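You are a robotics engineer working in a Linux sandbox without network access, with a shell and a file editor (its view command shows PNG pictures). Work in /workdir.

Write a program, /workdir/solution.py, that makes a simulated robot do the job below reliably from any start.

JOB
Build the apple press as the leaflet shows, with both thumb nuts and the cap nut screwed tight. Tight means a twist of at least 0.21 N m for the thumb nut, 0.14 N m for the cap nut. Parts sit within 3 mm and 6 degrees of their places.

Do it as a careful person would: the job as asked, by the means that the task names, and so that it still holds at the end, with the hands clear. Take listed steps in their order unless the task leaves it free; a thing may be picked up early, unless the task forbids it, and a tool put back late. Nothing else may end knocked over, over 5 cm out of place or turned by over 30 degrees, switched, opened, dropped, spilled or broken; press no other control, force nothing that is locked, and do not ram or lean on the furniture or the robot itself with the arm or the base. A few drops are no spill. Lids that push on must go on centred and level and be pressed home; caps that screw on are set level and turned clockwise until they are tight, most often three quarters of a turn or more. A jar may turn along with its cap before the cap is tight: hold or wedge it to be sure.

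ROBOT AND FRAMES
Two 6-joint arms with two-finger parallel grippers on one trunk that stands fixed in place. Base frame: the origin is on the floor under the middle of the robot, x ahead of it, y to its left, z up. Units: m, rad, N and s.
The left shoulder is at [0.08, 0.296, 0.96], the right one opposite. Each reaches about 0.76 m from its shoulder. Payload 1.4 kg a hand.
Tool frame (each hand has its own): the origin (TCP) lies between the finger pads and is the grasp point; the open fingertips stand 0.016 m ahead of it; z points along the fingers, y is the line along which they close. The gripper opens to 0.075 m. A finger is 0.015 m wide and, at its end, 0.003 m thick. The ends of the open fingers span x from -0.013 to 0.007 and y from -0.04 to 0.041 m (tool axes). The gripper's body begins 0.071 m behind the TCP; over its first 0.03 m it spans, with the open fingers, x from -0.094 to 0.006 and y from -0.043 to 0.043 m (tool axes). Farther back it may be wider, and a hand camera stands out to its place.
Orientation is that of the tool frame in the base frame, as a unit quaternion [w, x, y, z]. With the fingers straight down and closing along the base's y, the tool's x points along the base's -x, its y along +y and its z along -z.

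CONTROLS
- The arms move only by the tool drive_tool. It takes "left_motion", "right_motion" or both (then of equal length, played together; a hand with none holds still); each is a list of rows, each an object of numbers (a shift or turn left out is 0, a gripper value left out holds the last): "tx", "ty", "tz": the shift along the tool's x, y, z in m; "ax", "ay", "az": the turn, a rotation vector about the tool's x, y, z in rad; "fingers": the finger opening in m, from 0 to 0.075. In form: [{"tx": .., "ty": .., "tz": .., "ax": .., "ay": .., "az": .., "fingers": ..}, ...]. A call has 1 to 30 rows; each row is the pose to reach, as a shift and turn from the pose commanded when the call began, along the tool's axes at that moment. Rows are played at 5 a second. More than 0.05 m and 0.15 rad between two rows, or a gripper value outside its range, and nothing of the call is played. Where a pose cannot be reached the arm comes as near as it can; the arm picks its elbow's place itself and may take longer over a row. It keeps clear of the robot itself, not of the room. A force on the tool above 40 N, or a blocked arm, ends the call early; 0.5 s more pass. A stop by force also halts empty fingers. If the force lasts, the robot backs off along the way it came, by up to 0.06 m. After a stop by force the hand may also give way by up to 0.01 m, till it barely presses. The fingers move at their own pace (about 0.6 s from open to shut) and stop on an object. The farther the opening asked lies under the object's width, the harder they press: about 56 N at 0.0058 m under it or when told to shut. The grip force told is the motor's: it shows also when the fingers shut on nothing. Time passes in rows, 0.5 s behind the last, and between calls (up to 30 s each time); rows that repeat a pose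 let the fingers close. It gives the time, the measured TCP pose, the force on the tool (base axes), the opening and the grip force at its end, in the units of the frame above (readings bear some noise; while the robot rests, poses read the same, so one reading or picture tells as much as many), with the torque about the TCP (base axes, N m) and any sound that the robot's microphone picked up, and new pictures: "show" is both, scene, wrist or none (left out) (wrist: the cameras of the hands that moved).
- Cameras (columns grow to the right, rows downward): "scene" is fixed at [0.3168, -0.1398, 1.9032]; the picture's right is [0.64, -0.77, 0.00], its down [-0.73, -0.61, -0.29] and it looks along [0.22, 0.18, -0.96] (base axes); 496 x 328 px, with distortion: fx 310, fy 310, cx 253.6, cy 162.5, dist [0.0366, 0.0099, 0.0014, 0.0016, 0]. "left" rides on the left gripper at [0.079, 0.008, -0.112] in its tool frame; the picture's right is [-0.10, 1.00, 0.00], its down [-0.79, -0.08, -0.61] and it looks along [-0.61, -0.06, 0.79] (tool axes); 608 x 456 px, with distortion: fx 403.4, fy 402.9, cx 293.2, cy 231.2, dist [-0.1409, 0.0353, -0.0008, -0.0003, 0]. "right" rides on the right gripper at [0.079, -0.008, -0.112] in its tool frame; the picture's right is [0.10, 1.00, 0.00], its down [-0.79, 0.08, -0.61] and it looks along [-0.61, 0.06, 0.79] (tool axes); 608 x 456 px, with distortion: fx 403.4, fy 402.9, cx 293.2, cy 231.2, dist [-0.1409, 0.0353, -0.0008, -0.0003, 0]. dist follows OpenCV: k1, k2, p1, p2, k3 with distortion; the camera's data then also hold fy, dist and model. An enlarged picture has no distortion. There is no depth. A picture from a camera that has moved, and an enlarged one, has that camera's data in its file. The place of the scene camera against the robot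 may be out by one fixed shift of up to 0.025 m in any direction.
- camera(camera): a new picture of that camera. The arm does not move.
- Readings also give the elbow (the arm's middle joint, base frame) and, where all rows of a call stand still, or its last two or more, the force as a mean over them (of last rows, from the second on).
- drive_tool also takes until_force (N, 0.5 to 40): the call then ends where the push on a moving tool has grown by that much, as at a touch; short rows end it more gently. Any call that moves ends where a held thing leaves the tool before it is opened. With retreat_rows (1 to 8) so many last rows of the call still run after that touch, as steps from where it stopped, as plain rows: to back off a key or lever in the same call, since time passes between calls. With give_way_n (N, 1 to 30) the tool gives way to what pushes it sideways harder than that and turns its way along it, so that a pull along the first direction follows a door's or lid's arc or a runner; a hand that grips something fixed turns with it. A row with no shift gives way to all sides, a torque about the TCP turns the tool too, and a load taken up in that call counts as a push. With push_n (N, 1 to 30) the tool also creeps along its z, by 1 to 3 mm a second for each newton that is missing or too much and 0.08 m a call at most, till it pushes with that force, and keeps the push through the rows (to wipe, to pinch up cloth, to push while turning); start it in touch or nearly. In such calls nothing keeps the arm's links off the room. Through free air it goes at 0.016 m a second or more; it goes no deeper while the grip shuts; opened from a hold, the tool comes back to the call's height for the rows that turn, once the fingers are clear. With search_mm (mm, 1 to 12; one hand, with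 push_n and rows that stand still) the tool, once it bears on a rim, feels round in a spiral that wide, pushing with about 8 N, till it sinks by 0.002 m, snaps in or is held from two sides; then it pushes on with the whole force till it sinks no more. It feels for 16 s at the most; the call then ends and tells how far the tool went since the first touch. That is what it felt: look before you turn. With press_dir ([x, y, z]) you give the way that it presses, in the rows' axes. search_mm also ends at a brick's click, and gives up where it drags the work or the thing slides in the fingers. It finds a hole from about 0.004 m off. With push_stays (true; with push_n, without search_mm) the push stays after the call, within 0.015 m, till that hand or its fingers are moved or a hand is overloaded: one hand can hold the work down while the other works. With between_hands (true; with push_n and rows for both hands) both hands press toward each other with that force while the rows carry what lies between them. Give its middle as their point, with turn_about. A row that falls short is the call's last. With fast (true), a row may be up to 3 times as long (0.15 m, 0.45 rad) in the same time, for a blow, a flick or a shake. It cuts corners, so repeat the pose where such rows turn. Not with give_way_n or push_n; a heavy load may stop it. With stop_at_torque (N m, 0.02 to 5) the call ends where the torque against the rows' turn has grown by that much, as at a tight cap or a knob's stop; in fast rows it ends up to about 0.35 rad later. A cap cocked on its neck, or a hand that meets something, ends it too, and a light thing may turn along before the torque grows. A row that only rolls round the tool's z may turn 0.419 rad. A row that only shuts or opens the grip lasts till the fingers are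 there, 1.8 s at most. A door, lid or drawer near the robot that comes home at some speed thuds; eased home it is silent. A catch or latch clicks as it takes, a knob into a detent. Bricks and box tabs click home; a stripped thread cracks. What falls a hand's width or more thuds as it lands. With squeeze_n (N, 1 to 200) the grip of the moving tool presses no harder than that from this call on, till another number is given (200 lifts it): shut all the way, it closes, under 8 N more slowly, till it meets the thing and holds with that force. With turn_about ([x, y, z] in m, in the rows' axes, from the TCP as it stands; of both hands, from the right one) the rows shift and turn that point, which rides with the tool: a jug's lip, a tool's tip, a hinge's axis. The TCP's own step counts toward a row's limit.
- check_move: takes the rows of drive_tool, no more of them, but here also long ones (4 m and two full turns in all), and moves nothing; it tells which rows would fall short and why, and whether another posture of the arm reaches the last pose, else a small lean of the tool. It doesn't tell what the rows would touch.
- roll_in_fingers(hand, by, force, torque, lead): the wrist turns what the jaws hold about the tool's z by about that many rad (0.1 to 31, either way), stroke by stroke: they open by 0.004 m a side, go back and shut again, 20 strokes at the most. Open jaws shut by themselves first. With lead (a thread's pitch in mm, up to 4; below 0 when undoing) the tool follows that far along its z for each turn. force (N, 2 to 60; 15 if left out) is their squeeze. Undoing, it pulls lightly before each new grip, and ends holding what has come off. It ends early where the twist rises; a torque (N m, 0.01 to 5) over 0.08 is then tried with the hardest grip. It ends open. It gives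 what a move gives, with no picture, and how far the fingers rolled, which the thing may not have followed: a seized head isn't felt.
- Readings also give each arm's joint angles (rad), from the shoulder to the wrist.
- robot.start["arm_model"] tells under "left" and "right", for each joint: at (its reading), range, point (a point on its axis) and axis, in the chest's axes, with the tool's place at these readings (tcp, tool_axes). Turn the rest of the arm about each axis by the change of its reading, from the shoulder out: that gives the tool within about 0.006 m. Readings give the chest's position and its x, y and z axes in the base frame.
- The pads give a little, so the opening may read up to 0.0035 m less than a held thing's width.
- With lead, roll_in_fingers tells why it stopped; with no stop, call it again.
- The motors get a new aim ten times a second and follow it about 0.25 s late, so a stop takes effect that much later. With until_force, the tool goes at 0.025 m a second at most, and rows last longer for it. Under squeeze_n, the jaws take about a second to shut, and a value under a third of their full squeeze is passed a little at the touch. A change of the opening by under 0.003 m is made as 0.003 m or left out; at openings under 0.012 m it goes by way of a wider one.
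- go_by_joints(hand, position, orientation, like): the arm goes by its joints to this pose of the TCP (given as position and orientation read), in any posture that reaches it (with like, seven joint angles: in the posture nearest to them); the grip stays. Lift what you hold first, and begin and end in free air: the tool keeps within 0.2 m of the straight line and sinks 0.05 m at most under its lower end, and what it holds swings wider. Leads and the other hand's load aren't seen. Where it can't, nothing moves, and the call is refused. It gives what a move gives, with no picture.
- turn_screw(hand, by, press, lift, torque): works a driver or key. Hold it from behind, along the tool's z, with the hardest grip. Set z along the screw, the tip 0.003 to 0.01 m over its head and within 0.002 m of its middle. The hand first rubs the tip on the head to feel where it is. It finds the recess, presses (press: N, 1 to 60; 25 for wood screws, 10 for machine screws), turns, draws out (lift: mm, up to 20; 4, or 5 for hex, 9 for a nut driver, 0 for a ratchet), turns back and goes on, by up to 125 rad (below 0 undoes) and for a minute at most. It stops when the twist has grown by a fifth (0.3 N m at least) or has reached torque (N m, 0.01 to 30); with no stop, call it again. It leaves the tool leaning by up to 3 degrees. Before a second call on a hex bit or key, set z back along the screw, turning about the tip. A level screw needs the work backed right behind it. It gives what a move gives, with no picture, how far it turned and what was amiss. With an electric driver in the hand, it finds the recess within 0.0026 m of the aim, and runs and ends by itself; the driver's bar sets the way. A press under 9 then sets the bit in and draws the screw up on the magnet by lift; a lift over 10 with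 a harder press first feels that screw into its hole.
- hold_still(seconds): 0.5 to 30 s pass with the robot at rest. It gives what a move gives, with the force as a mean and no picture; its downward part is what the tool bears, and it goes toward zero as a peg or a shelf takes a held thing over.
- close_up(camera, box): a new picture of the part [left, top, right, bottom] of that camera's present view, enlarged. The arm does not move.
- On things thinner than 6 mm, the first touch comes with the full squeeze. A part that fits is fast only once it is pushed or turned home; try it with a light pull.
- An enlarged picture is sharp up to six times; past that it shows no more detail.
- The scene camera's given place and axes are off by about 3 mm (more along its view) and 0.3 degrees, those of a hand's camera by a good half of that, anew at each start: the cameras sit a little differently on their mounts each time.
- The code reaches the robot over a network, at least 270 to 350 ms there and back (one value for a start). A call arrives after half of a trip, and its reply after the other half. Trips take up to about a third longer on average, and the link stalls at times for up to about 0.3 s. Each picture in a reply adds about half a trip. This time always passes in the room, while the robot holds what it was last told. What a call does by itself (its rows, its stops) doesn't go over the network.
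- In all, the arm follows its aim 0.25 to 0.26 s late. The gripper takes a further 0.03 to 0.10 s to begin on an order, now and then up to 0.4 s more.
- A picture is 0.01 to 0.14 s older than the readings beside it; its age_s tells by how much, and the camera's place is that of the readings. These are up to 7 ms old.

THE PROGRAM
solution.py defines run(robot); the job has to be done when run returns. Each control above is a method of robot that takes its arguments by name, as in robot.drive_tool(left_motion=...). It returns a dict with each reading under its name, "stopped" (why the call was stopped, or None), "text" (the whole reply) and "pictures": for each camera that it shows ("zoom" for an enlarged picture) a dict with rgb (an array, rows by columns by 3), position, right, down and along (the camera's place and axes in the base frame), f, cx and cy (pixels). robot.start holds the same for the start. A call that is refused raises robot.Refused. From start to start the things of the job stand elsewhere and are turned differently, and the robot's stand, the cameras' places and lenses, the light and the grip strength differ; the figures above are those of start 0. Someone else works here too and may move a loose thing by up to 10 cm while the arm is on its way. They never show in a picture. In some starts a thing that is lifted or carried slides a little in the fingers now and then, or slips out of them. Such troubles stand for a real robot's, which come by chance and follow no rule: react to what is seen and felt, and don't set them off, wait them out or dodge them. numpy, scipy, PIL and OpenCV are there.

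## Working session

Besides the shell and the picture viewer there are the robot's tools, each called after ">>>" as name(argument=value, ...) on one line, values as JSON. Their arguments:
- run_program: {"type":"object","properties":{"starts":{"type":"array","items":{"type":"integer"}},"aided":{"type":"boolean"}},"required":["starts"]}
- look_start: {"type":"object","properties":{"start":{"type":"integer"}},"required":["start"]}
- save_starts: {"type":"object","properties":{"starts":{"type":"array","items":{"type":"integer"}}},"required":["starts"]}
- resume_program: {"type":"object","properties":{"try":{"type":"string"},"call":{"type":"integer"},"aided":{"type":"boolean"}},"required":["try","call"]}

Start 0 reads:
time_s: 0.0
left_position: [0.3104, 0.2475, 0.9971]
left_orientation: [0.003, 0.001, 1.0, 0.004]
left_contact_force: [-0.1, -0.5, 0.5]
left_wrist_torque: [0.03, -0.02, -0.06]
left_grip_width: 0.075
left_grasp_force: 0.0
left_joint angles: [0.182, 0.098, 0.0, 1.655, 1.384, 1.58, 0.18]
left_elbow: [0.105, 0.292, 1.223]
right_position: [0.2894, -0.4167, 0.9955]
right_orientation: [-0.008, 0.005, 1.0, 0.002]
right_contact_force: [0.1, -0.3, -0.6]
right_wrist_torque: [0.01, 0.01, 0.0]
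right_grip_width: 0.075
right_grasp_force: 0.0
right_joint angles: [-0.403, 0.112, 0.0, 1.649, 1.398, 1.573, -0.394]
right_elbow: [0.1048, -0.3191, 1.2221]
chest position: [0.0, 0.0, 0.9602]
chest axes: [[1.0, 0.0, 0.0], [0.0, 1.0, 0.0], [0.0, 0.0, 1.0]]
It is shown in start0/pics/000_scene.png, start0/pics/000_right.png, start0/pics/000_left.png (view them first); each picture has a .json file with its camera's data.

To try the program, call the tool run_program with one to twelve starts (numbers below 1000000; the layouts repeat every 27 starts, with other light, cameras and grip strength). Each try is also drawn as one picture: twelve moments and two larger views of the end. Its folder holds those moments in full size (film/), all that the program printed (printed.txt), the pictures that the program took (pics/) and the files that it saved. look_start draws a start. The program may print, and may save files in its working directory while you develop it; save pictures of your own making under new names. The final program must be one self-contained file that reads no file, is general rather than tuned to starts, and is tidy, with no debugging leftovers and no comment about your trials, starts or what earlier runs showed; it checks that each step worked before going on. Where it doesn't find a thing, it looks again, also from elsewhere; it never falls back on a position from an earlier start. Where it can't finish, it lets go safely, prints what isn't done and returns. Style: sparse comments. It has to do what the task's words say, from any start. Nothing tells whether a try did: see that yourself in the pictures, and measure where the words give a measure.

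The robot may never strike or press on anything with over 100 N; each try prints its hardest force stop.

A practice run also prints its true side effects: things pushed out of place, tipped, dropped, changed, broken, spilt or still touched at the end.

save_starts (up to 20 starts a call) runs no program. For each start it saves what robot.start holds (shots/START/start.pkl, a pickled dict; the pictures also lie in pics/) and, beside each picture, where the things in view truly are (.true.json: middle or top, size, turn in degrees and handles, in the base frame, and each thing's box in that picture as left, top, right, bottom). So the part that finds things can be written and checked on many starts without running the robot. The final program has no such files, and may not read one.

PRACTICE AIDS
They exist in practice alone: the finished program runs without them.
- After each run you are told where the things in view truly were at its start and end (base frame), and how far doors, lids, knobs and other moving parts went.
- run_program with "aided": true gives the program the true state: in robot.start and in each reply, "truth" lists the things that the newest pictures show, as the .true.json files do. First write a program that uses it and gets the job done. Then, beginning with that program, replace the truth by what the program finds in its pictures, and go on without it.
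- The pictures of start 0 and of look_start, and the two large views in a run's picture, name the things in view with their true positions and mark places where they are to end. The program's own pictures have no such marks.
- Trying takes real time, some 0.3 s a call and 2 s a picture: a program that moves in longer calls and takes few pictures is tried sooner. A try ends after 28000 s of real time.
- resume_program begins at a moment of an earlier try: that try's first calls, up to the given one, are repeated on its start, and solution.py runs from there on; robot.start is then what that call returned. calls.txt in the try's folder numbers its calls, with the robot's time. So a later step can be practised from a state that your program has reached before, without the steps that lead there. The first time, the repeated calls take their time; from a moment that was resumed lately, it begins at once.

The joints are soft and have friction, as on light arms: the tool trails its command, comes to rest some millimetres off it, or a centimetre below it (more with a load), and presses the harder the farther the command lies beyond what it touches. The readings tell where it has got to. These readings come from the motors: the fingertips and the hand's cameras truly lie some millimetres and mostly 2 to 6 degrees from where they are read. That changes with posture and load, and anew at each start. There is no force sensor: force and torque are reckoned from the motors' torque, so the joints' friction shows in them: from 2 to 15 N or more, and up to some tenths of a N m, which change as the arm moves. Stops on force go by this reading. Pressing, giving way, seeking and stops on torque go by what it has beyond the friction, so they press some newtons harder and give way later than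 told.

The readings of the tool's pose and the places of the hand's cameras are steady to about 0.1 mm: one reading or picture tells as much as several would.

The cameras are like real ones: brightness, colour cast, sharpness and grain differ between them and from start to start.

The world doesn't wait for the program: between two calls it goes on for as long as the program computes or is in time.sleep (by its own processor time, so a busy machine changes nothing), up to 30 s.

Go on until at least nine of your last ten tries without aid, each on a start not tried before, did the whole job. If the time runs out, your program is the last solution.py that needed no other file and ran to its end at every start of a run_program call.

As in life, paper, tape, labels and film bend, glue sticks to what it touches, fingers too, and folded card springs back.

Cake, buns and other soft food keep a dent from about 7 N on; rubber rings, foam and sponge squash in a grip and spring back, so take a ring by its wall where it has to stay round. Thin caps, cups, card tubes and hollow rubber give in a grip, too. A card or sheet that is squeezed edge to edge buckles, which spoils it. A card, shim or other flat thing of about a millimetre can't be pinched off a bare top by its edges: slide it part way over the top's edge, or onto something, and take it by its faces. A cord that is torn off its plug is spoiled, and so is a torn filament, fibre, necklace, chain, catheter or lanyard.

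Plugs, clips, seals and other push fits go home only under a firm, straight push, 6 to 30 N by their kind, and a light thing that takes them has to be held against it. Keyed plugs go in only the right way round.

```bash
cd /workdir; ls -laR . | head -60; nproc; free -g; python3 -V
```

```text
.:
total 16
drwxr-xr-x  4 agent agent 4096 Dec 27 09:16 .
drwxr-xr-x 22 root  root  4096 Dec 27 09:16 ..
drwxr-xr-x  2 agent agent 4096 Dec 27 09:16 pics
drwxr-xr-x  3 agent agent 4096 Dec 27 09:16 start0

./pics:
total 8
drwxr-xr-x 2 agent agent 4096 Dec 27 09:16 .
drwxr-xr-x 4 agent agent 4096 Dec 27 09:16 ..

./start0:
total 12
drwxr-xr-x 3 agent agent 4096 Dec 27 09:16 .
drwxr-xr-x 4 agent agent 4096 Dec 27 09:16 ..
drwxr-xr-x 2 agent agent 4096 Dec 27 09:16 pics

./start0/pics:
total 1008
drwxr-xr-x 2 agent agent   4096 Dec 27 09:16 .
drwxr-xr-x 3 agent agent   4096 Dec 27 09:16 ..
-rw-r--r-- 1 agent agent    277 Jan  1  1970 000_left.json
-rw-r--r-- 1 agent agent 383467 Jan  1  1970 000_left.png
-rw-r--r-- 1 agent agent    277 Jan  1  1970 000_right.json
-rw-r--r-- 1 agent agent 379223 Jan  1  1970 000_right.png
-rw-r--r-- 1 agent agent    276 Jan  1  1970 000_scene.json
-rw-r--r-- 1 agent agent 243707 Jan  1  1970 000_scene.png
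2
               total        used        free      shared  buff/cache   available
Mem:               3           0           3           0           0           3
Swap:              0           0           0
Python 3.13.15
```

View /workdir/start0/pics/000_scene.png

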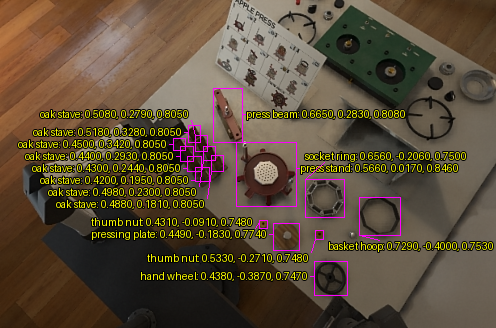

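View /workdir/start0/pics/000_right.png

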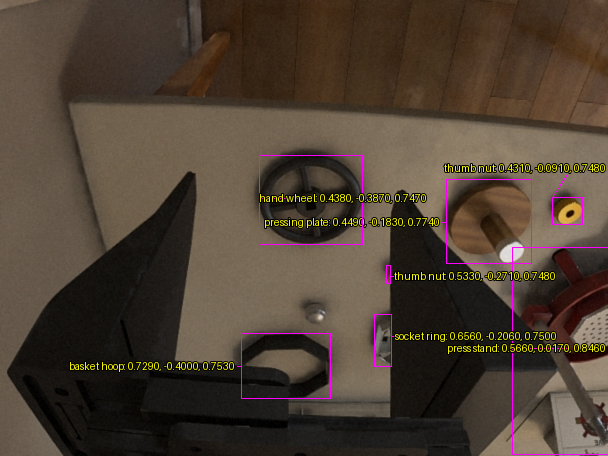

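View /workdir/start0/pics/000_left.png

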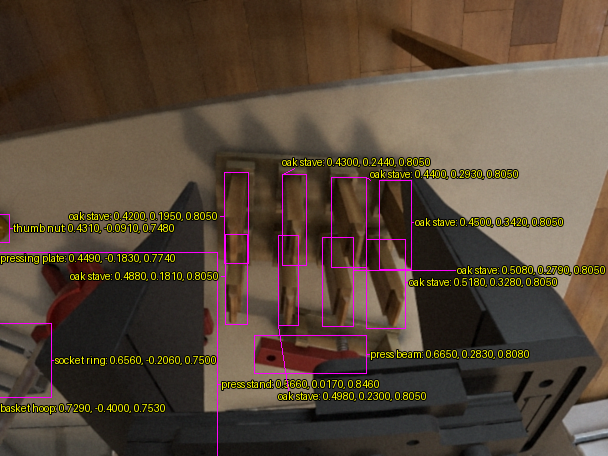

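>>> save_starts(starts=[0,1,2,3,4,5,6,7,8,9,10,11,12,13,14,15,16,17,18,19])

```text
shots/0: start.pkl, pics/000_scene.true.json, pics/000_right.true.json, pics/000_left.true.json
shots/1: start.pkl, pics/000_scene.true.json, pics/000_right.true.json, pics/000_left.true.json
shots/2: start.pkl, pics/000_scene.true.json, pics/000_right.true.json, pics/000_left.true.json
shots/3: start.pkl, pics/000_scene.true.json, pics/000_right.true.json, pics/000_left.true.json
shots/4: start.pkl, pics/000_scene.true.json, pics/000_right.true.json, pics/000_left.true.json
shots/5: start.pkl, pics/000_scene.true.json, pics/000_right.true.json, pics/000_left.true.json
shots/6: start.pkl, pics/000_scene.true.json, pics/000_right.true.json, pics/000_left.true.json
shots/7: start.pkl, pics/000_scene.true.json, pics/000_right.true.json, pics/000_left.true.json
shots/8: start.pkl, pics/000_scene.true.json, pics/000_right.true.json, pics/000_left.true.json
shots/9: start.pkl, pics/000_scene.true.json, pics/000_right.true.json, pics/000_left.true.json
shots/10: start.pkl, pics/000_scene.true.json, pics/000_right.true.json, pics/000_left.true.json
shots/11: start.pkl, pics/000_scene.true.json, pics/000_right.true.json, pics/000_left.true.json
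shots/12: start.pkl, pics/000_scene.true.json, pics/000_right.true.json, pics/000_left.true.json
shots/13: start.pkl, pics/000_scene.true.json, pics/000_right.true.json, pics/000_left.true.json
shots/14: start.pkl, pics/000_scene.true.json, pics/000_right.true.json, pics/000_left.true.json
shots/15: start.pkl, pics/000_scene.true.json, pics/000_right.true.json, pics/000_left.true.json
shots/16: start.pkl, pics/000_scene.true.json, pics/000_right.true.json, pics/000_left.true.json
shots/17: start.pkl, pics/000_scene.true.json, pics/000_right.true.json, pics/000_left.true.json
shots/18: start.pkl, pics/000_scene.true.json, pics/000_right.true.json, pics/000_left.true.json
shots/19: start.pkl, pics/000_scene.true.json, pics/000_right.true.json, pics/000_left.true.json
```

```bash
cd /workdir; cat start0/pics/*.json; pip list 2>/dev/null
```

```text
{"position": [0.2314, 0.2547, 1.1089], "right": [0.0991, 0.9951, 0.0092], "down": [0.782, -0.0835, 0.6176], "along": [0.6153, -0.054, -0.7865], "f": 403.4, "cx": 293.2, "cy": 231.2, "fy": 402.9, "dist": [-0.1409, 0.0353, -0.0008, -0.0003, 0], "model": "radial", "age_s": 0.111}{"position": [0.2114, -0.4233, 1.1097], "right": [-0.0868, 0.9962, 0.0058], "down": [0.7967, 0.066, 0.6007], "along": [0.5981, 0.0568, -0.7995], "f": 403.4, "cx": 293.2, "cy": 231.2, "fy": 402.9, "dist": [-0.1409, 0.0353, -0.0008, -0.0003, 0], "model": "radial", "age_s": 0.11}{"position": [0.3168, -0.1398, 1.9032], "right": [0.6415, -0.7671, 0.0], "down": [-0.7347, -0.6145, -0.2875], "along": [0.2205, 0.1844, -0.9578], "f": 310.0, "cx": 253.6, "cy": 162.5, "fy": 310.0, "dist": [0.0366, 0.0099, 0.0014, 0.0016, 0], "model": "radial", "age_s": 0.094}
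```

```bash
cd /workdir; ls -R shots/0; cat shots/0/pics/000_scene.true.json; echo; python3 -c "
import pickle
d=pickle.load(open('shots/0/start.pkl','rb'))
for k,v in d.items():
    if k!='pictures': print(k,':',v)
for k,v in d['pictures'].items():
    print(k,{a:(b if a!='rgb' else b.shape) for a,b in v.items()})
import cv2,scipy,numpy,PIL
print(cv2.__version__,scipy.__version__,numpy.__version__,PIL.__version__)
"; python3 -c "help('modules')" 2>/dev/null | tail -80; which gcc g++ cc
```

```text
shots/0:
pics
start.pkl

shots/0/pics:
000_left.json
000_left.png
000_left.true.json
000_right.json
000_right.png
000_right.true.json
000_scene.json
000_scene.png
000_scene.true.json
{"time_s": 0.0, "things": [{"name": "press stand", "centre": [0.566, 0.017, 0.846], "size": [0.228, 0.2, 0.212], "yaw": -90.0, "tilt": 0, "foot_top_z": [0.74, 0.952], "box": [236, 142, 296, 206]}, {"name": "socket ring", "centre": [0.656, -0.206, 0.75], "size": [0.135, 0.135, 0.02], "yaw": -86.0, "tilt": 0, "foot_top_z": [0.74, 0.76], "box": [305, 179, 344, 217]}, {"name": "oak stave", "centre": [0.45, 0.342, 0.805], "size": [0.014, 0.035, 0.11], "yaw": -102.0, "tilt": 0, "foot_top_z": [0.75, 0.86], "box": [173, 138, 185, 150]}, {"name": "oak stave", "centre": [0.518, 0.328, 0.805], "size": [0.014, 0.035, 0.11], "yaw": -102.0, "tilt": 0, "foot_top_z": [0.75, 0.86], "box": [188, 125, 200, 142]}, {"name": "oak stave", "centre": [0.44, 0.293, 0.805], "size": [0.014, 0.035, 0.11], "yaw": -102.0, "tilt": 0, "foot_top_z": [0.75, 0.86], "box": [180, 146, 193, 161]}, {"name": "oak stave", "centre": [0.508, 0.279, 0.805], "size": [0.014, 0.035, 0.11], "yaw": -102.0, "tilt": 0, "foot_top_z": [0.75, 0.86], "box": [195, 135, 207, 151]}, {"name": "oak stave", "centre": [0.498, 0.23, 0.805], "size": [0.014, 0.035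, 0.11], "yaw": -102.0, "tilt": 0, "foot_top_z": [0.75, 0.86], "box": [203, 146, 215, 160]}, {"name": "oak stave", "centre": [0.43, 0.244, 0.805], "size": [0.014, 0.035, 0.11], "yaw": -102.0, "tilt": 0, "foot_top_z": [0.75, 0.86], "box": [187, 156, 201, 171]}, {"name": "oak stave", "centre": [0.42, 0.195, 0.805], "size": [0.014, 0.035, 0.11], "yaw": -102.0, "tilt": 0, "foot_top_z": [0.75, 0.86], "box": [195, 167, 209, 181]}, {"name": "oak stave", "centre": [0.488, 0.181, 0.805], "size": [0.014, 0.035, 0.11], "yaw": -102.0, "tilt": 0, "foot_top_z": [0.75, 0.86], "box": [211, 155, 223, 171]}, {"name": "basket hoop", "centre": [0.729, -0.4, 0.753], "size": [0.128, 0.128, 0.026], "yaw": -85.0, "tilt": 0, "foot_top_z": [0.74, 0.766], "box": [359, 197, 400, 235]}, {"name": "pressing plate", "centre": [0.449, -0.183, 0.774], "size": [0.094, 0.094, 0.069], "yaw": -94.0, "tilt": 0, "foot_top_z": [0.74, 0.809], "box": [273, 223, 299, 250]}, {"name": "press beam", "centre": [0.665, 0.283, 0.808], "size": [0.23, 0.04, 0.107], "yaw": -116.0, "tilt": 0, "foot_top_z": [0.755, 0.862], "box": [213, 88, 242, 142]}, {"name": "hand wheel", "centre": [0.438, -0.387, 0.747], "size": [0.107, 0.107, 0.014], "yaw": -75.0, "tilt": 0, "foot_top_z": [0.74, 0.754], "box": [314, 261, 347, 295]}, {"name": "thumb nut", "centre": [0.431, -0.091, 0.748], "size": [0.029, 0.029, 0.017], "yaw": -86.0, "tilt": 0, "foot_top_z": [0.74, 0.757], "box": [259, 220, 267, 228]}, {"name": "thumb nut", "centre": [0.533, -0.271, 0.748], "size": [0.029, 0.029, 0.017], "yaw": -58.0, "tilt": 0, "foot_top_z": [0.74, 0.757], "box": [315, 230, 323, 239]}]}
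stopped : None
text : time_s: 0.0
left_position: [0.3104, 0.2475, 0.9971]
left_orientation: [0.003, 0.001, 1.0, 0.004]
left_contact_force: [-0.1, -0.5, 0.5]
left_wrist_torque: [0.03, -0.02, -0.06]
left_grip_width: 0.075
left_grasp_force: 0.0
left_joint angles: [0.182, 0.098, 0.0, 1.655, 1.384, 1.58, 0.18]
left_elbow: [0.105, 0.292, 1.223]
right_position: [0.2894, -0.4167, 0.9955]
right_orientation: [-0.008, 0.005, 1.0, 0.002]
right_contact_force: [0.1, -0.3, -0.6]
right_wrist_torque: [0.01, 0.01, 0.0]
right_grip_width: 0.075
right_grasp_force: 0.0
right_joint angles: [-0.403, 0.112, 0.0, 1.649, 1.398, 1.573, -0.394]
right_elbow: [0.1048, -0.3191, 1.2221]
chest position: [0.0, 0.0, 0.9602]
chest axes: [[1.0, 0.0, 0.0], [0.0, 1.0, 0.0], [0.0, 0.0, 1.0]]
time_s : 0.0
left_position : [0.3104, 0.2475, 0.9971]
left_orientation : [0.003, 0.001, 1.0, 0.004]
left_contact_force : [-0.1, -0.5, 0.5]
left_wrist_torque : [0.03, -0.02, -0.06]
left_grip_width : 0.075
left_grasp_force : 0.0
left_joint angles : [0.182, 0.098, 0.0, 1.655, 1.384, 1.58, 0.18]
left_elbow : [0.105, 0.292, 1.223]
right_position : [0.2894, -0.4167, 0.9955]
right_orientation : [-0.008, 0.005, 1.0, 0.002]
right_contact_force : [0.1, -0.3, -0.6]
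right_wrist_torque : [0.01, 0.01, 0.0]
right_grip_width : 0.075
right_grasp_force : 0.0
right_joint angles : [-0.403, 0.112, 0.0, 1.649, 1.398, 1.573, -0.394]
right_elbow : [0.1048, -0.3191, 1.2221]
chest position : [0.0, 0.0, 0.9602]
chest axes : [[1.0, 0.0, 0.0], [0.0, 1.0, 0.0], [0.0, 0.0, 1.0]]
arm_model : {'left': {'at': [0.18169, 0.09809, 0.0, 1.6544, 1.38352, 1.58005, 0.18047], 'range': [[-2.58309, 3.01942], [-1.53589, 2.05949], [0.0, 0.0], [0.03491, 3.05433], [-1.53589, 1.53589], [0.03491, 3.10669], [-2.05949, 2.05949]], 'point': [[0.06, 0.3, -0.0409], [0.0797, 0.2964, 0.0], [0.0797, 0.2964, 0.0], [0.1051, 0.2917, 0.2627], [0.3528, 0.2462, 0.2775], [0.392, 0.239, 0.2037], [0.3534, 0.2464, 0.1682]], 'axis': [[0.0, 0.0, -1.0], [0.1808, 0.9835, 0.0], [0.0, 0.0, 0.0], [0.1808, 0.9835, 0.0], [0.1808, 0.9835, 0.0], [0.9835, -0.1808, 0.0056], [-0.0071, -0.0081, 0.9999]], 'slides': [False, False, False, False, False, False, False], 'tcp': [0.3104, 0.2475, 0.0369], 'tool_axes': [[-1.0, 0.0012, -0.0071], [0.0012, 1.0, 0.0081], [0.0071, 0.0081, -0.9999]]}, 'right': {'at': [-0.40387, 0.11153, 0.0, 1.64899, 1.39731, 1.57341, -0.39375], 'range': [[-2.58309, 3.01942], [-1.53589, 2.05949], [0.0, 0.0], [0.03491, 3.05433], [-1.53589, 1.53589], [0.03491, 3.10669], [-2.05949, 2.05949]], 'point': [[0.06, -0.3, -0.0409], [0.0784, -0.3078, 0.0], [0.0784, -0.3078, 0.0], [0.1054, -0.3194, 0.2624], [0.3371, -0.4184, 0.2751], [0.3723, -0.4335, 0.2004], [0.3354, -0.4178, 0.1658]], 'axis': [[0.0, 0.0, 1.0], [0.393, 0.9195, 0.0], [0.0, 0.0, 0.0], [0.393, 0.9195, 0.0], [0.393, 0.9195, 0.0], [-0.9194, 0.3929, 0.0162], [-0.016, 0.004, -0.9999]], 'slides': [False, False, False, False, False, False, False], 'tcp': [0.2893, -0.4168, 0.0355], 'tool_axes': [[-0.9998, 0.0101, 0.016], [0.0102, 0.9999,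 0.0038], [-0.016, 0.004, -0.9999]]}}
scene {'position': array([ 0.3168, -0.1398,  1.9032]), 'right': array([ 0.6415, -0.7671,  0.    ]), 'down': array([-0.7347, -0.6145, -0.2875]), 'along': array([ 0.2205,  0.1844, -0.9578]), 'f': 310.0, 'cx': 253.6, 'cy': 162.5, 'fy': 310.0, 'dist': array([0.0366, 0.0099, 0.0014, 0.0016, 0.    ]), 'model': 'radial', 'age_s': 0.094, 'rgb': (328, 496, 3)}
right {'position': array([ 0.2114, -0.4233,  1.1097]), 'right': array([-0.0868,  0.9962,  0.0058]), 'down': array([0.7967, 0.066 , 0.6007]), 'along': array([ 0.5981,  0.0568, -0.7995]), 'f': 403.4, 'cx': 293.2, 'cy': 231.2, 'fy': 402.9, 'dist': array([-0.1409,  0.0353, -0.0008, -0.0003,  0.    ]), 'model': 'radial', 'age_s': 0.11, 'rgb': (456, 608, 3)}
left {'position': array([0.2314, 0.2547, 1.1089]), 'right': array([0.0991, 0.9951, 0.0092]), 'down': array([ 0.782 , -0.0835,  0.6176]), 'along': array([ 0.6153, -0.054 , -0.7865]), 'f': 403.4, 'cx': 293.2, 'cy': 231.2, 'fy': 402.9, 'dist': array([-0.1409,  0.0353, -0.0008, -0.0003,  0.    ]), 'model': 'radial', 'age_s': 0.111, 'rgb': (456, 608, 3)}
4.12.0 1.16.1 2.3.5 12.3.0
__future__          _string             fileinput           resource
__hello__           _strptime           fnmatch             rlcompleter
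__phello__          _struct             fractions           robot_link
_abc                _suggestions        fsspec              runpy
_aix_support        _symtable           ftplib              sched
_android_support    _sysconfig          functools           scipy
_apple_support      _sysconfigdata__linux_x86_64-linux-gnu gc                  secrets
_ast                _testbuffer         genericpath         select
_asyncio            _testcapi           getopt              selectors
_bisect             _testclinic         getpass             shelve
_blake2             _testclinic_limited gettext             shlex
_bz2                _testexternalinspection glfw                shutil
_codecs             _testimportmultiple glob                signal
_codecs_cn          _testinternalcapi   graphlib            site
_codecs_hk          _testlimitedcapi    grp                 smtplib
_codecs_iso2022     _testmultiphase     gzip                socket
_codecs_jp          _testsinglephase    hashlib             socketserver
_codecs_kr          _thread             heapq               sqlite3
_codecs_tw          _threading_local    hmac                sre_compile
_collections        _tokenize           html                sre_constants
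_collections_abc    _tracemalloc        http                sre_parse
_colorize           _typing             idlelib             ssl
_compat_pickle      _uuid               imaplib             stat
_compression        _warnings           importlib           statistics
_contextvars        _weakref            importlib_resources string
_csv                _weakrefset         inspect             stringprep
_ctypes             _xxtestfuzz         io                  struct
_ctypes_test        _zoneinfo           ipaddress           subprocess
_curses             abc                 itertools           symtable
_curses_panel       absl                json                sys
_datetime           antigravity         keyword             sysconfig
_dbm                argparse            linecache           syslog
_decimal            array               locale              tabnanny
_elementtree        ast                 logging             tarfile
_functools          asyncio             lzma                tempfile
_gdbm               atexit              mailbox             termios
_hashlib            base64              marshal             test
_heapq              bdb                 math                textwrap
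_imp                binascii            mimetypes           this
_interpchannels     bisect              mmap                threading
_interpqueues       builtins            modulefinder        time
_interpreters       bz2                 mujoco              timeit
_io                 cProfile            multiprocessing     tkinter
_ios_support        calendar            netrc               token
_json               cmath               ntpath              tokenize
_locale             cmd                 nturl2path          tomllib
_lsprof             code                numbers             trace
_lzma               codecs              numpy               traceback
_markupbase         codeop              opcode              tracemalloc
_md5                collections         operator            tty
_multibytecodec     colorsys            optparse            turtle
_multiprocessing    compileall          os                  turtledemo
_opcode             concurrent          pathlib             types
_opcode_metadata    configparser        pdb                 typing
_operator           contextlib          pickle              typing_extensions
_osx_support        contextvars         pickletools         unicodedata
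_pickle             copy                pkgutil             unittest
_posixshmem         copyreg             platform            urllib
_posixsubprocess    csv                 plistlib            uuid
_py_abc             ctypes              poplib              venv
_pydatetime         curses              posix               warnings
_pydecimal          cv2                 posixpath           wave
_pyio               dataclasses         pprint              weakref
_pylong             datetime            profile             webbrowser
_pyrepl             dbm                 pstats              wsgiref
_queue              decimal             pty                 xml
_random             difflib             pwd                 xmlrpc
_sha1               dis                 py_compile          xxlimited
_sha2               doctest             pyclbr              xxlimited_35
_sha3               email               pydoc               xxsubtype
_signal             encodings           pydoc_data          zipapp
_sitebuiltins       ensurepip           pyexpat             zipfile
_socket             enum                queue               zipimport
_sqlite3            errno               quopri              zipp
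_sre                etils               random              zlib
_ssl                faulthandler        re                  zoneinfo

Enter any module name to get more help.  Or, type "modules spam" to search
for modules whose name or summary contain the string "spam".
which: no gcc in (/usr/local/sbin:/usr/local/bin:/usr/sbin:/usr/bin:/sbin:/bin)
which: no g++ in (/usr/local/sbin:/usr/local/bin:/usr/sbin:/usr/bin:/sbin:/bin)
which: no cc in (/usr/local/sbin:/usr/local/bin:/usr/sbin:/usr/bin:/sbin:/bin)
```

>>> save_starts(starts=[20,21,22,23,24,25,26])

```text
shots/20: start.pkl, pics/000_scene.true.json, pics/000_right.true.json, pics/000_left.true.json
shots/21: start.pkl, pics/000_scene.true.json, pics/000_right.true.json, pics/000_left.true.json
shots/22: start.pkl, pics/000_scene.true.json, pics/000_right.true.json, pics/000_left.true.json
shots/23: start.pkl, pics/000_scene.true.json, pics/000_right.true.json, pics/000_left.true.json
shots/24: start.pkl, pics/000_scene.true.json, pics/000_right.true.json, pics/000_left.true.json
shots/25: start.pkl, pics/000_scene.true.json, pics/000_right.true.json, pics/000_left.true.json
shots/26: start.pkl, pics/000_scene.true.json, pics/000_right.true.json, pics/000_left.true.json
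```

>>> look_start(start=1)

```text
time_s: 0.0
left_position: [0.2355, 0.4913, 0.994]
left_orientation: [-0.003, -0.003, 1.0, 0.003]
left_contact_force: [0.0, 0.2, -0.1]
left_wrist_torque: [0.01, 0.05, 0.0]
left_grip_width: 0.075
left_grasp_force: 0.0
left_joint angles: [-0.712, 0.073, 0.0, 1.693, 1.375, 1.58, -0.707]
left_elbow: [0.0899, 0.3261, 1.2231]
right_position: [0.2853, -0.429, 0.9944]
right_orientation: [-0.005, 0.003, 1.0, -0.004]
right_contact_force: [-0.3, -0.5, 0.6]
right_wrist_torque: [0.0, 0.03, -0.01]
right_grip_width: 0.075
right_grasp_force: 0.1
right_joint angles: [-0.442, 0.108, 0.0, 1.658, 1.384, 1.581, -0.435]
right_elbow: [0.104, -0.3212, 1.2219]
chest position: [0.0, 0.0001, 0.9602]
chest axes: [[1.0, 0.0, 0.0], [0.0, 1.0, 0.0], [0.0, 0.0, 1.0]]
pictures: runs/003_start1/pics/000_scene.png, runs/003_start1/pics/000_right.png, runs/003_start1/pics/000_left.png
```

```bash
cd /workdir; mkdir -p tmp; cat > tmp/mont.py <<'E'
import pickle,cv2,numpy as np
ims=[]
for s in range(27):
    d=pickle.load(open(f'shots/{s}/start.pkl','rb'))
    p=d['pictures']['scene']
    im=p['rgb'][:,:,::-1].copy()
    print(s,im.shape,p['position'],p['along'],p['f'], {k:(v['f'],v['rgb'].shape) for k,v in d['pictures'].items()})
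    im=cv2.resize(im,(496,328))
    cv2.putText(im,str(s),(5,20),0,0.7,(0,255,255),2)
    ims.append(im)
for k in range(3):
    cv2.imwrite(f'tmp/m{k}.png',np.vstack([np.hstack(ims[k*9+3*i:k*9+3*i+3]) for i in range(3)]))
E
python3 tmp/mont.py
```

```text
0 (328, 496, 3) [ 0.3168 -0.1398  1.9032] [ 0.2205  0.1844 -0.9578] 310.0 {'scene': (310.0, (328, 496, 3)), 'right': (403.4, (456, 608, 3)), 'left': (403.4, (456, 608, 3))}
1 (328, 496, 3) [0.2723 0.7135 1.5896] [ 0.3739 -0.6102 -0.6985] 437.6 {'scene': (437.6, (328, 496, 3)), 'right': (403.4, (456, 608, 3)), 'left': (403.4, (456, 608, 3))}
2 (328, 496, 3) [0.5353 0.7892 1.5715] [ 0.0165 -0.7192 -0.6946] 430.6 {'scene': (430.6, (328, 496, 3)), 'right': (403.4, (456, 608, 3)), 'left': (403.4, (456, 608, 3))}
3 (328, 496, 3) [0.4224 0.8272 1.398 ] [ 0.1838 -0.8032 -0.5666] 412.5 {'scene': (412.5, (328, 496, 3)), 'right': (403.4, (456, 608, 3)), 'left': (403.4, (456, 608, 3))}
4 (328, 496, 3) [0.1403 0.0067 2.2539] [ 0.2929 -0.0174 -0.956 ] 437.6 {'scene': (437.6, (328, 496, 3)), 'right': (403.4, (456, 608, 3)), 'left': (403.4, (456, 608, 3))}
5 (328, 496, 3) [0.2427 0.1024 1.9087] [ 0.1685 -0.025  -0.9854] 401.7 {'scene': (401.7, (328, 496, 3)), 'right': (403.4, (456, 608, 3)), 'left': (403.4, (456, 608, 3))}
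6 (328, 496, 3) [ 0.1913 -0.2428  1.8699] [ 0.2703  0.2774 -0.9219] 323.4 {'scene': (323.4, (328, 496, 3)), 'right': (403.4, (456, 608, 3)), 'left': (403.4, (456, 608, 3))}
7 (328, 496, 3) [0.2759 0.0501 1.9235] [ 0.1954 -0.0353 -0.9801] 402.9 {'scene': (402.9, (328, 496, 3)), 'right': (403.4, (456, 608, 3)), 'left': (403.4, (456, 608, 3))}
8 (328, 496, 3) [ 0.2758 -0.2174  1.9312] [ 0.2493  0.1999 -0.9476] 348.1 {'scene': (348.1, (328, 496, 3)), 'right': (403.4, (456, 608, 3)), 'left': (403.4, (456, 608, 3))}
9 (328, 496, 3) [0.2657 0.8901 1.4139] [ 0.3758 -0.7545 -0.538 ] 437.6 {'scene': (437.6, (328, 496, 3)), 'right': (403.4, (456, 608, 3)), 'left': (403.4, (456, 608, 3))}
10 (328, 496, 3) [ 0.0195 -0.2994  2.166 ] [ 0.3432  0.2634 -0.9016] 437.6 {'scene': (437.6, (328, 496, 3)), 'right': (403.4, (456, 608, 3)), 'left': (403.4, (456, 608, 3))}
11 (328, 496, 3) [0.3512 0.8316 1.5423] [ 0.2655 -0.6907 -0.6726] 435.3 {'scene': (435.3, (328, 496, 3)), 'right': (403.4, (456, 608, 3)), 'left': (403.4, (456, 608, 3))}
12 (328, 496, 3) [0.4348 0.7863 1.405 ] [ 0.1731 -0.7891 -0.5893] 412.4 {'scene': (412.4, (328, 496, 3)), 'right': (403.4, (456, 608, 3)), 'left': (403.4, (456, 608, 3))}
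13 (328, 496, 3) [0.1796 0.0524 1.8864] [ 0.322  -0.0056 -0.9467] 375.3 {'scene': (375.3, (328, 496, 3)), 'right': (403.4, (456, 608, 3)), 'left': (403.4, (456, 608, 3))}
14 (328, 496, 3) [0.1804 0.2773 2.2228] [ 0.2282 -0.1874 -0.9554] 437.6 {'scene': (437.6, (328, 496, 3)), 'right': (403.4, (456, 608, 3)), 'left': (403.4, (456, 608, 3))}
15 (328, 496, 3) [ 0.3277 -0.3227  1.8752] [ 0.1481  0.2897 -0.9456] 283.2 {'scene': (283.2, (328, 496, 3)), 'right': (403.4, (456, 608, 3)), 'left': (403.4, (456, 608, 3))}
16 (328, 496, 3) [0.1281 0.0557 1.8889] [ 0.351  -0.0028 -0.9364] 381.0 {'scene': (381.0, (328, 496, 3)), 'right': (403.4, (456, 608, 3)), 'left': (403.4, (456, 608, 3))}
17 (328, 496, 3) [0.3177 0.0853 1.9518] [ 0.1501 -0.0649 -0.9865] 381.3 {'scene': (381.3, (328, 496, 3)), 'right': (403.4, (456, 608, 3)), 'left': (403.4, (456, 608, 3))}
18 (328, 496, 3) [0.2199 0.0383 1.9151] [ 0.2681 -0.0298 -0.9629] 392.6 {'scene': (392.6, (328, 496, 3)), 'right': (403.4, (456, 608, 3)), 'left': (403.4, (456, 608, 3))}
19 (328, 496, 3) [0.3286 0.0091 1.945 ] [ 0.1584  0.0043 -0.9874] 364.8 {'scene': (364.8, (328, 496, 3)), 'right': (403.4, (456, 608, 3)), 'left': (403.4, (456, 608, 3))}
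20 (328, 496, 3) [ 0.3452 -0.1549  1.943 ] [ 0.0931  0.1685 -0.9813] 299.1 {'scene': (299.1, (328, 496, 3)), 'right': (403.4, (456, 608, 3)), 'left': (403.4, (456, 608, 3))}
21 (328, 496, 3) [ 0.1182 -0.2548  1.8557] [ 0.306   0.2855 -0.9082] 327.7 {'scene': (327.7, (328, 496, 3)), 'right': (403.4, (456, 608, 3)), 'left': (403.4, (456, 608, 3))}
22 (328, 496, 3) [0.3625 0.5996 1.7461] [ 0.2467 -0.4163 -0.8751] 433.2 {'scene': (433.2, (328, 496, 3)), 'right': (403.4, (456, 608, 3)), 'left': (403.4, (456, 608, 3))}
23 (328, 496, 3) [ 0.251  -0.0921  1.9282] [ 0.2068  0.1244 -0.9704] 302.5 {'scene': (302.5, (328, 496, 3)), 'right': (403.4, (456, 608, 3)), 'left': (403.4, (456, 608, 3))}
24 (328, 496, 3) [ 0.2048 -0.0052  1.9118] [ 0.2828  0.0455 -0.9581] 383.4 {'scene': (383.4, (328, 496, 3)), 'right': (403.4, (456, 608, 3)), 'left': (403.4, (456, 608, 3))}
25 (328, 496, 3) [ 0.2808 -0.1384  1.928 ] [ 0.2446  0.1824 -0.9523] 341.5 {'scene': (341.5, (328, 496, 3)), 'right': (403.4, (456, 608, 3)), 'left': (403.4, (456, 608, 3))}
26 (328, 496, 3) [ 0.157  -0.0113  2.2569] [ 0.3016  0.0549 -0.9518] 437.6 {'scene': (437.6, (328, 496, 3)), 'right': (403.4, (456, 608, 3)), 'left': (403.4, (456, 608, 3))}
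```

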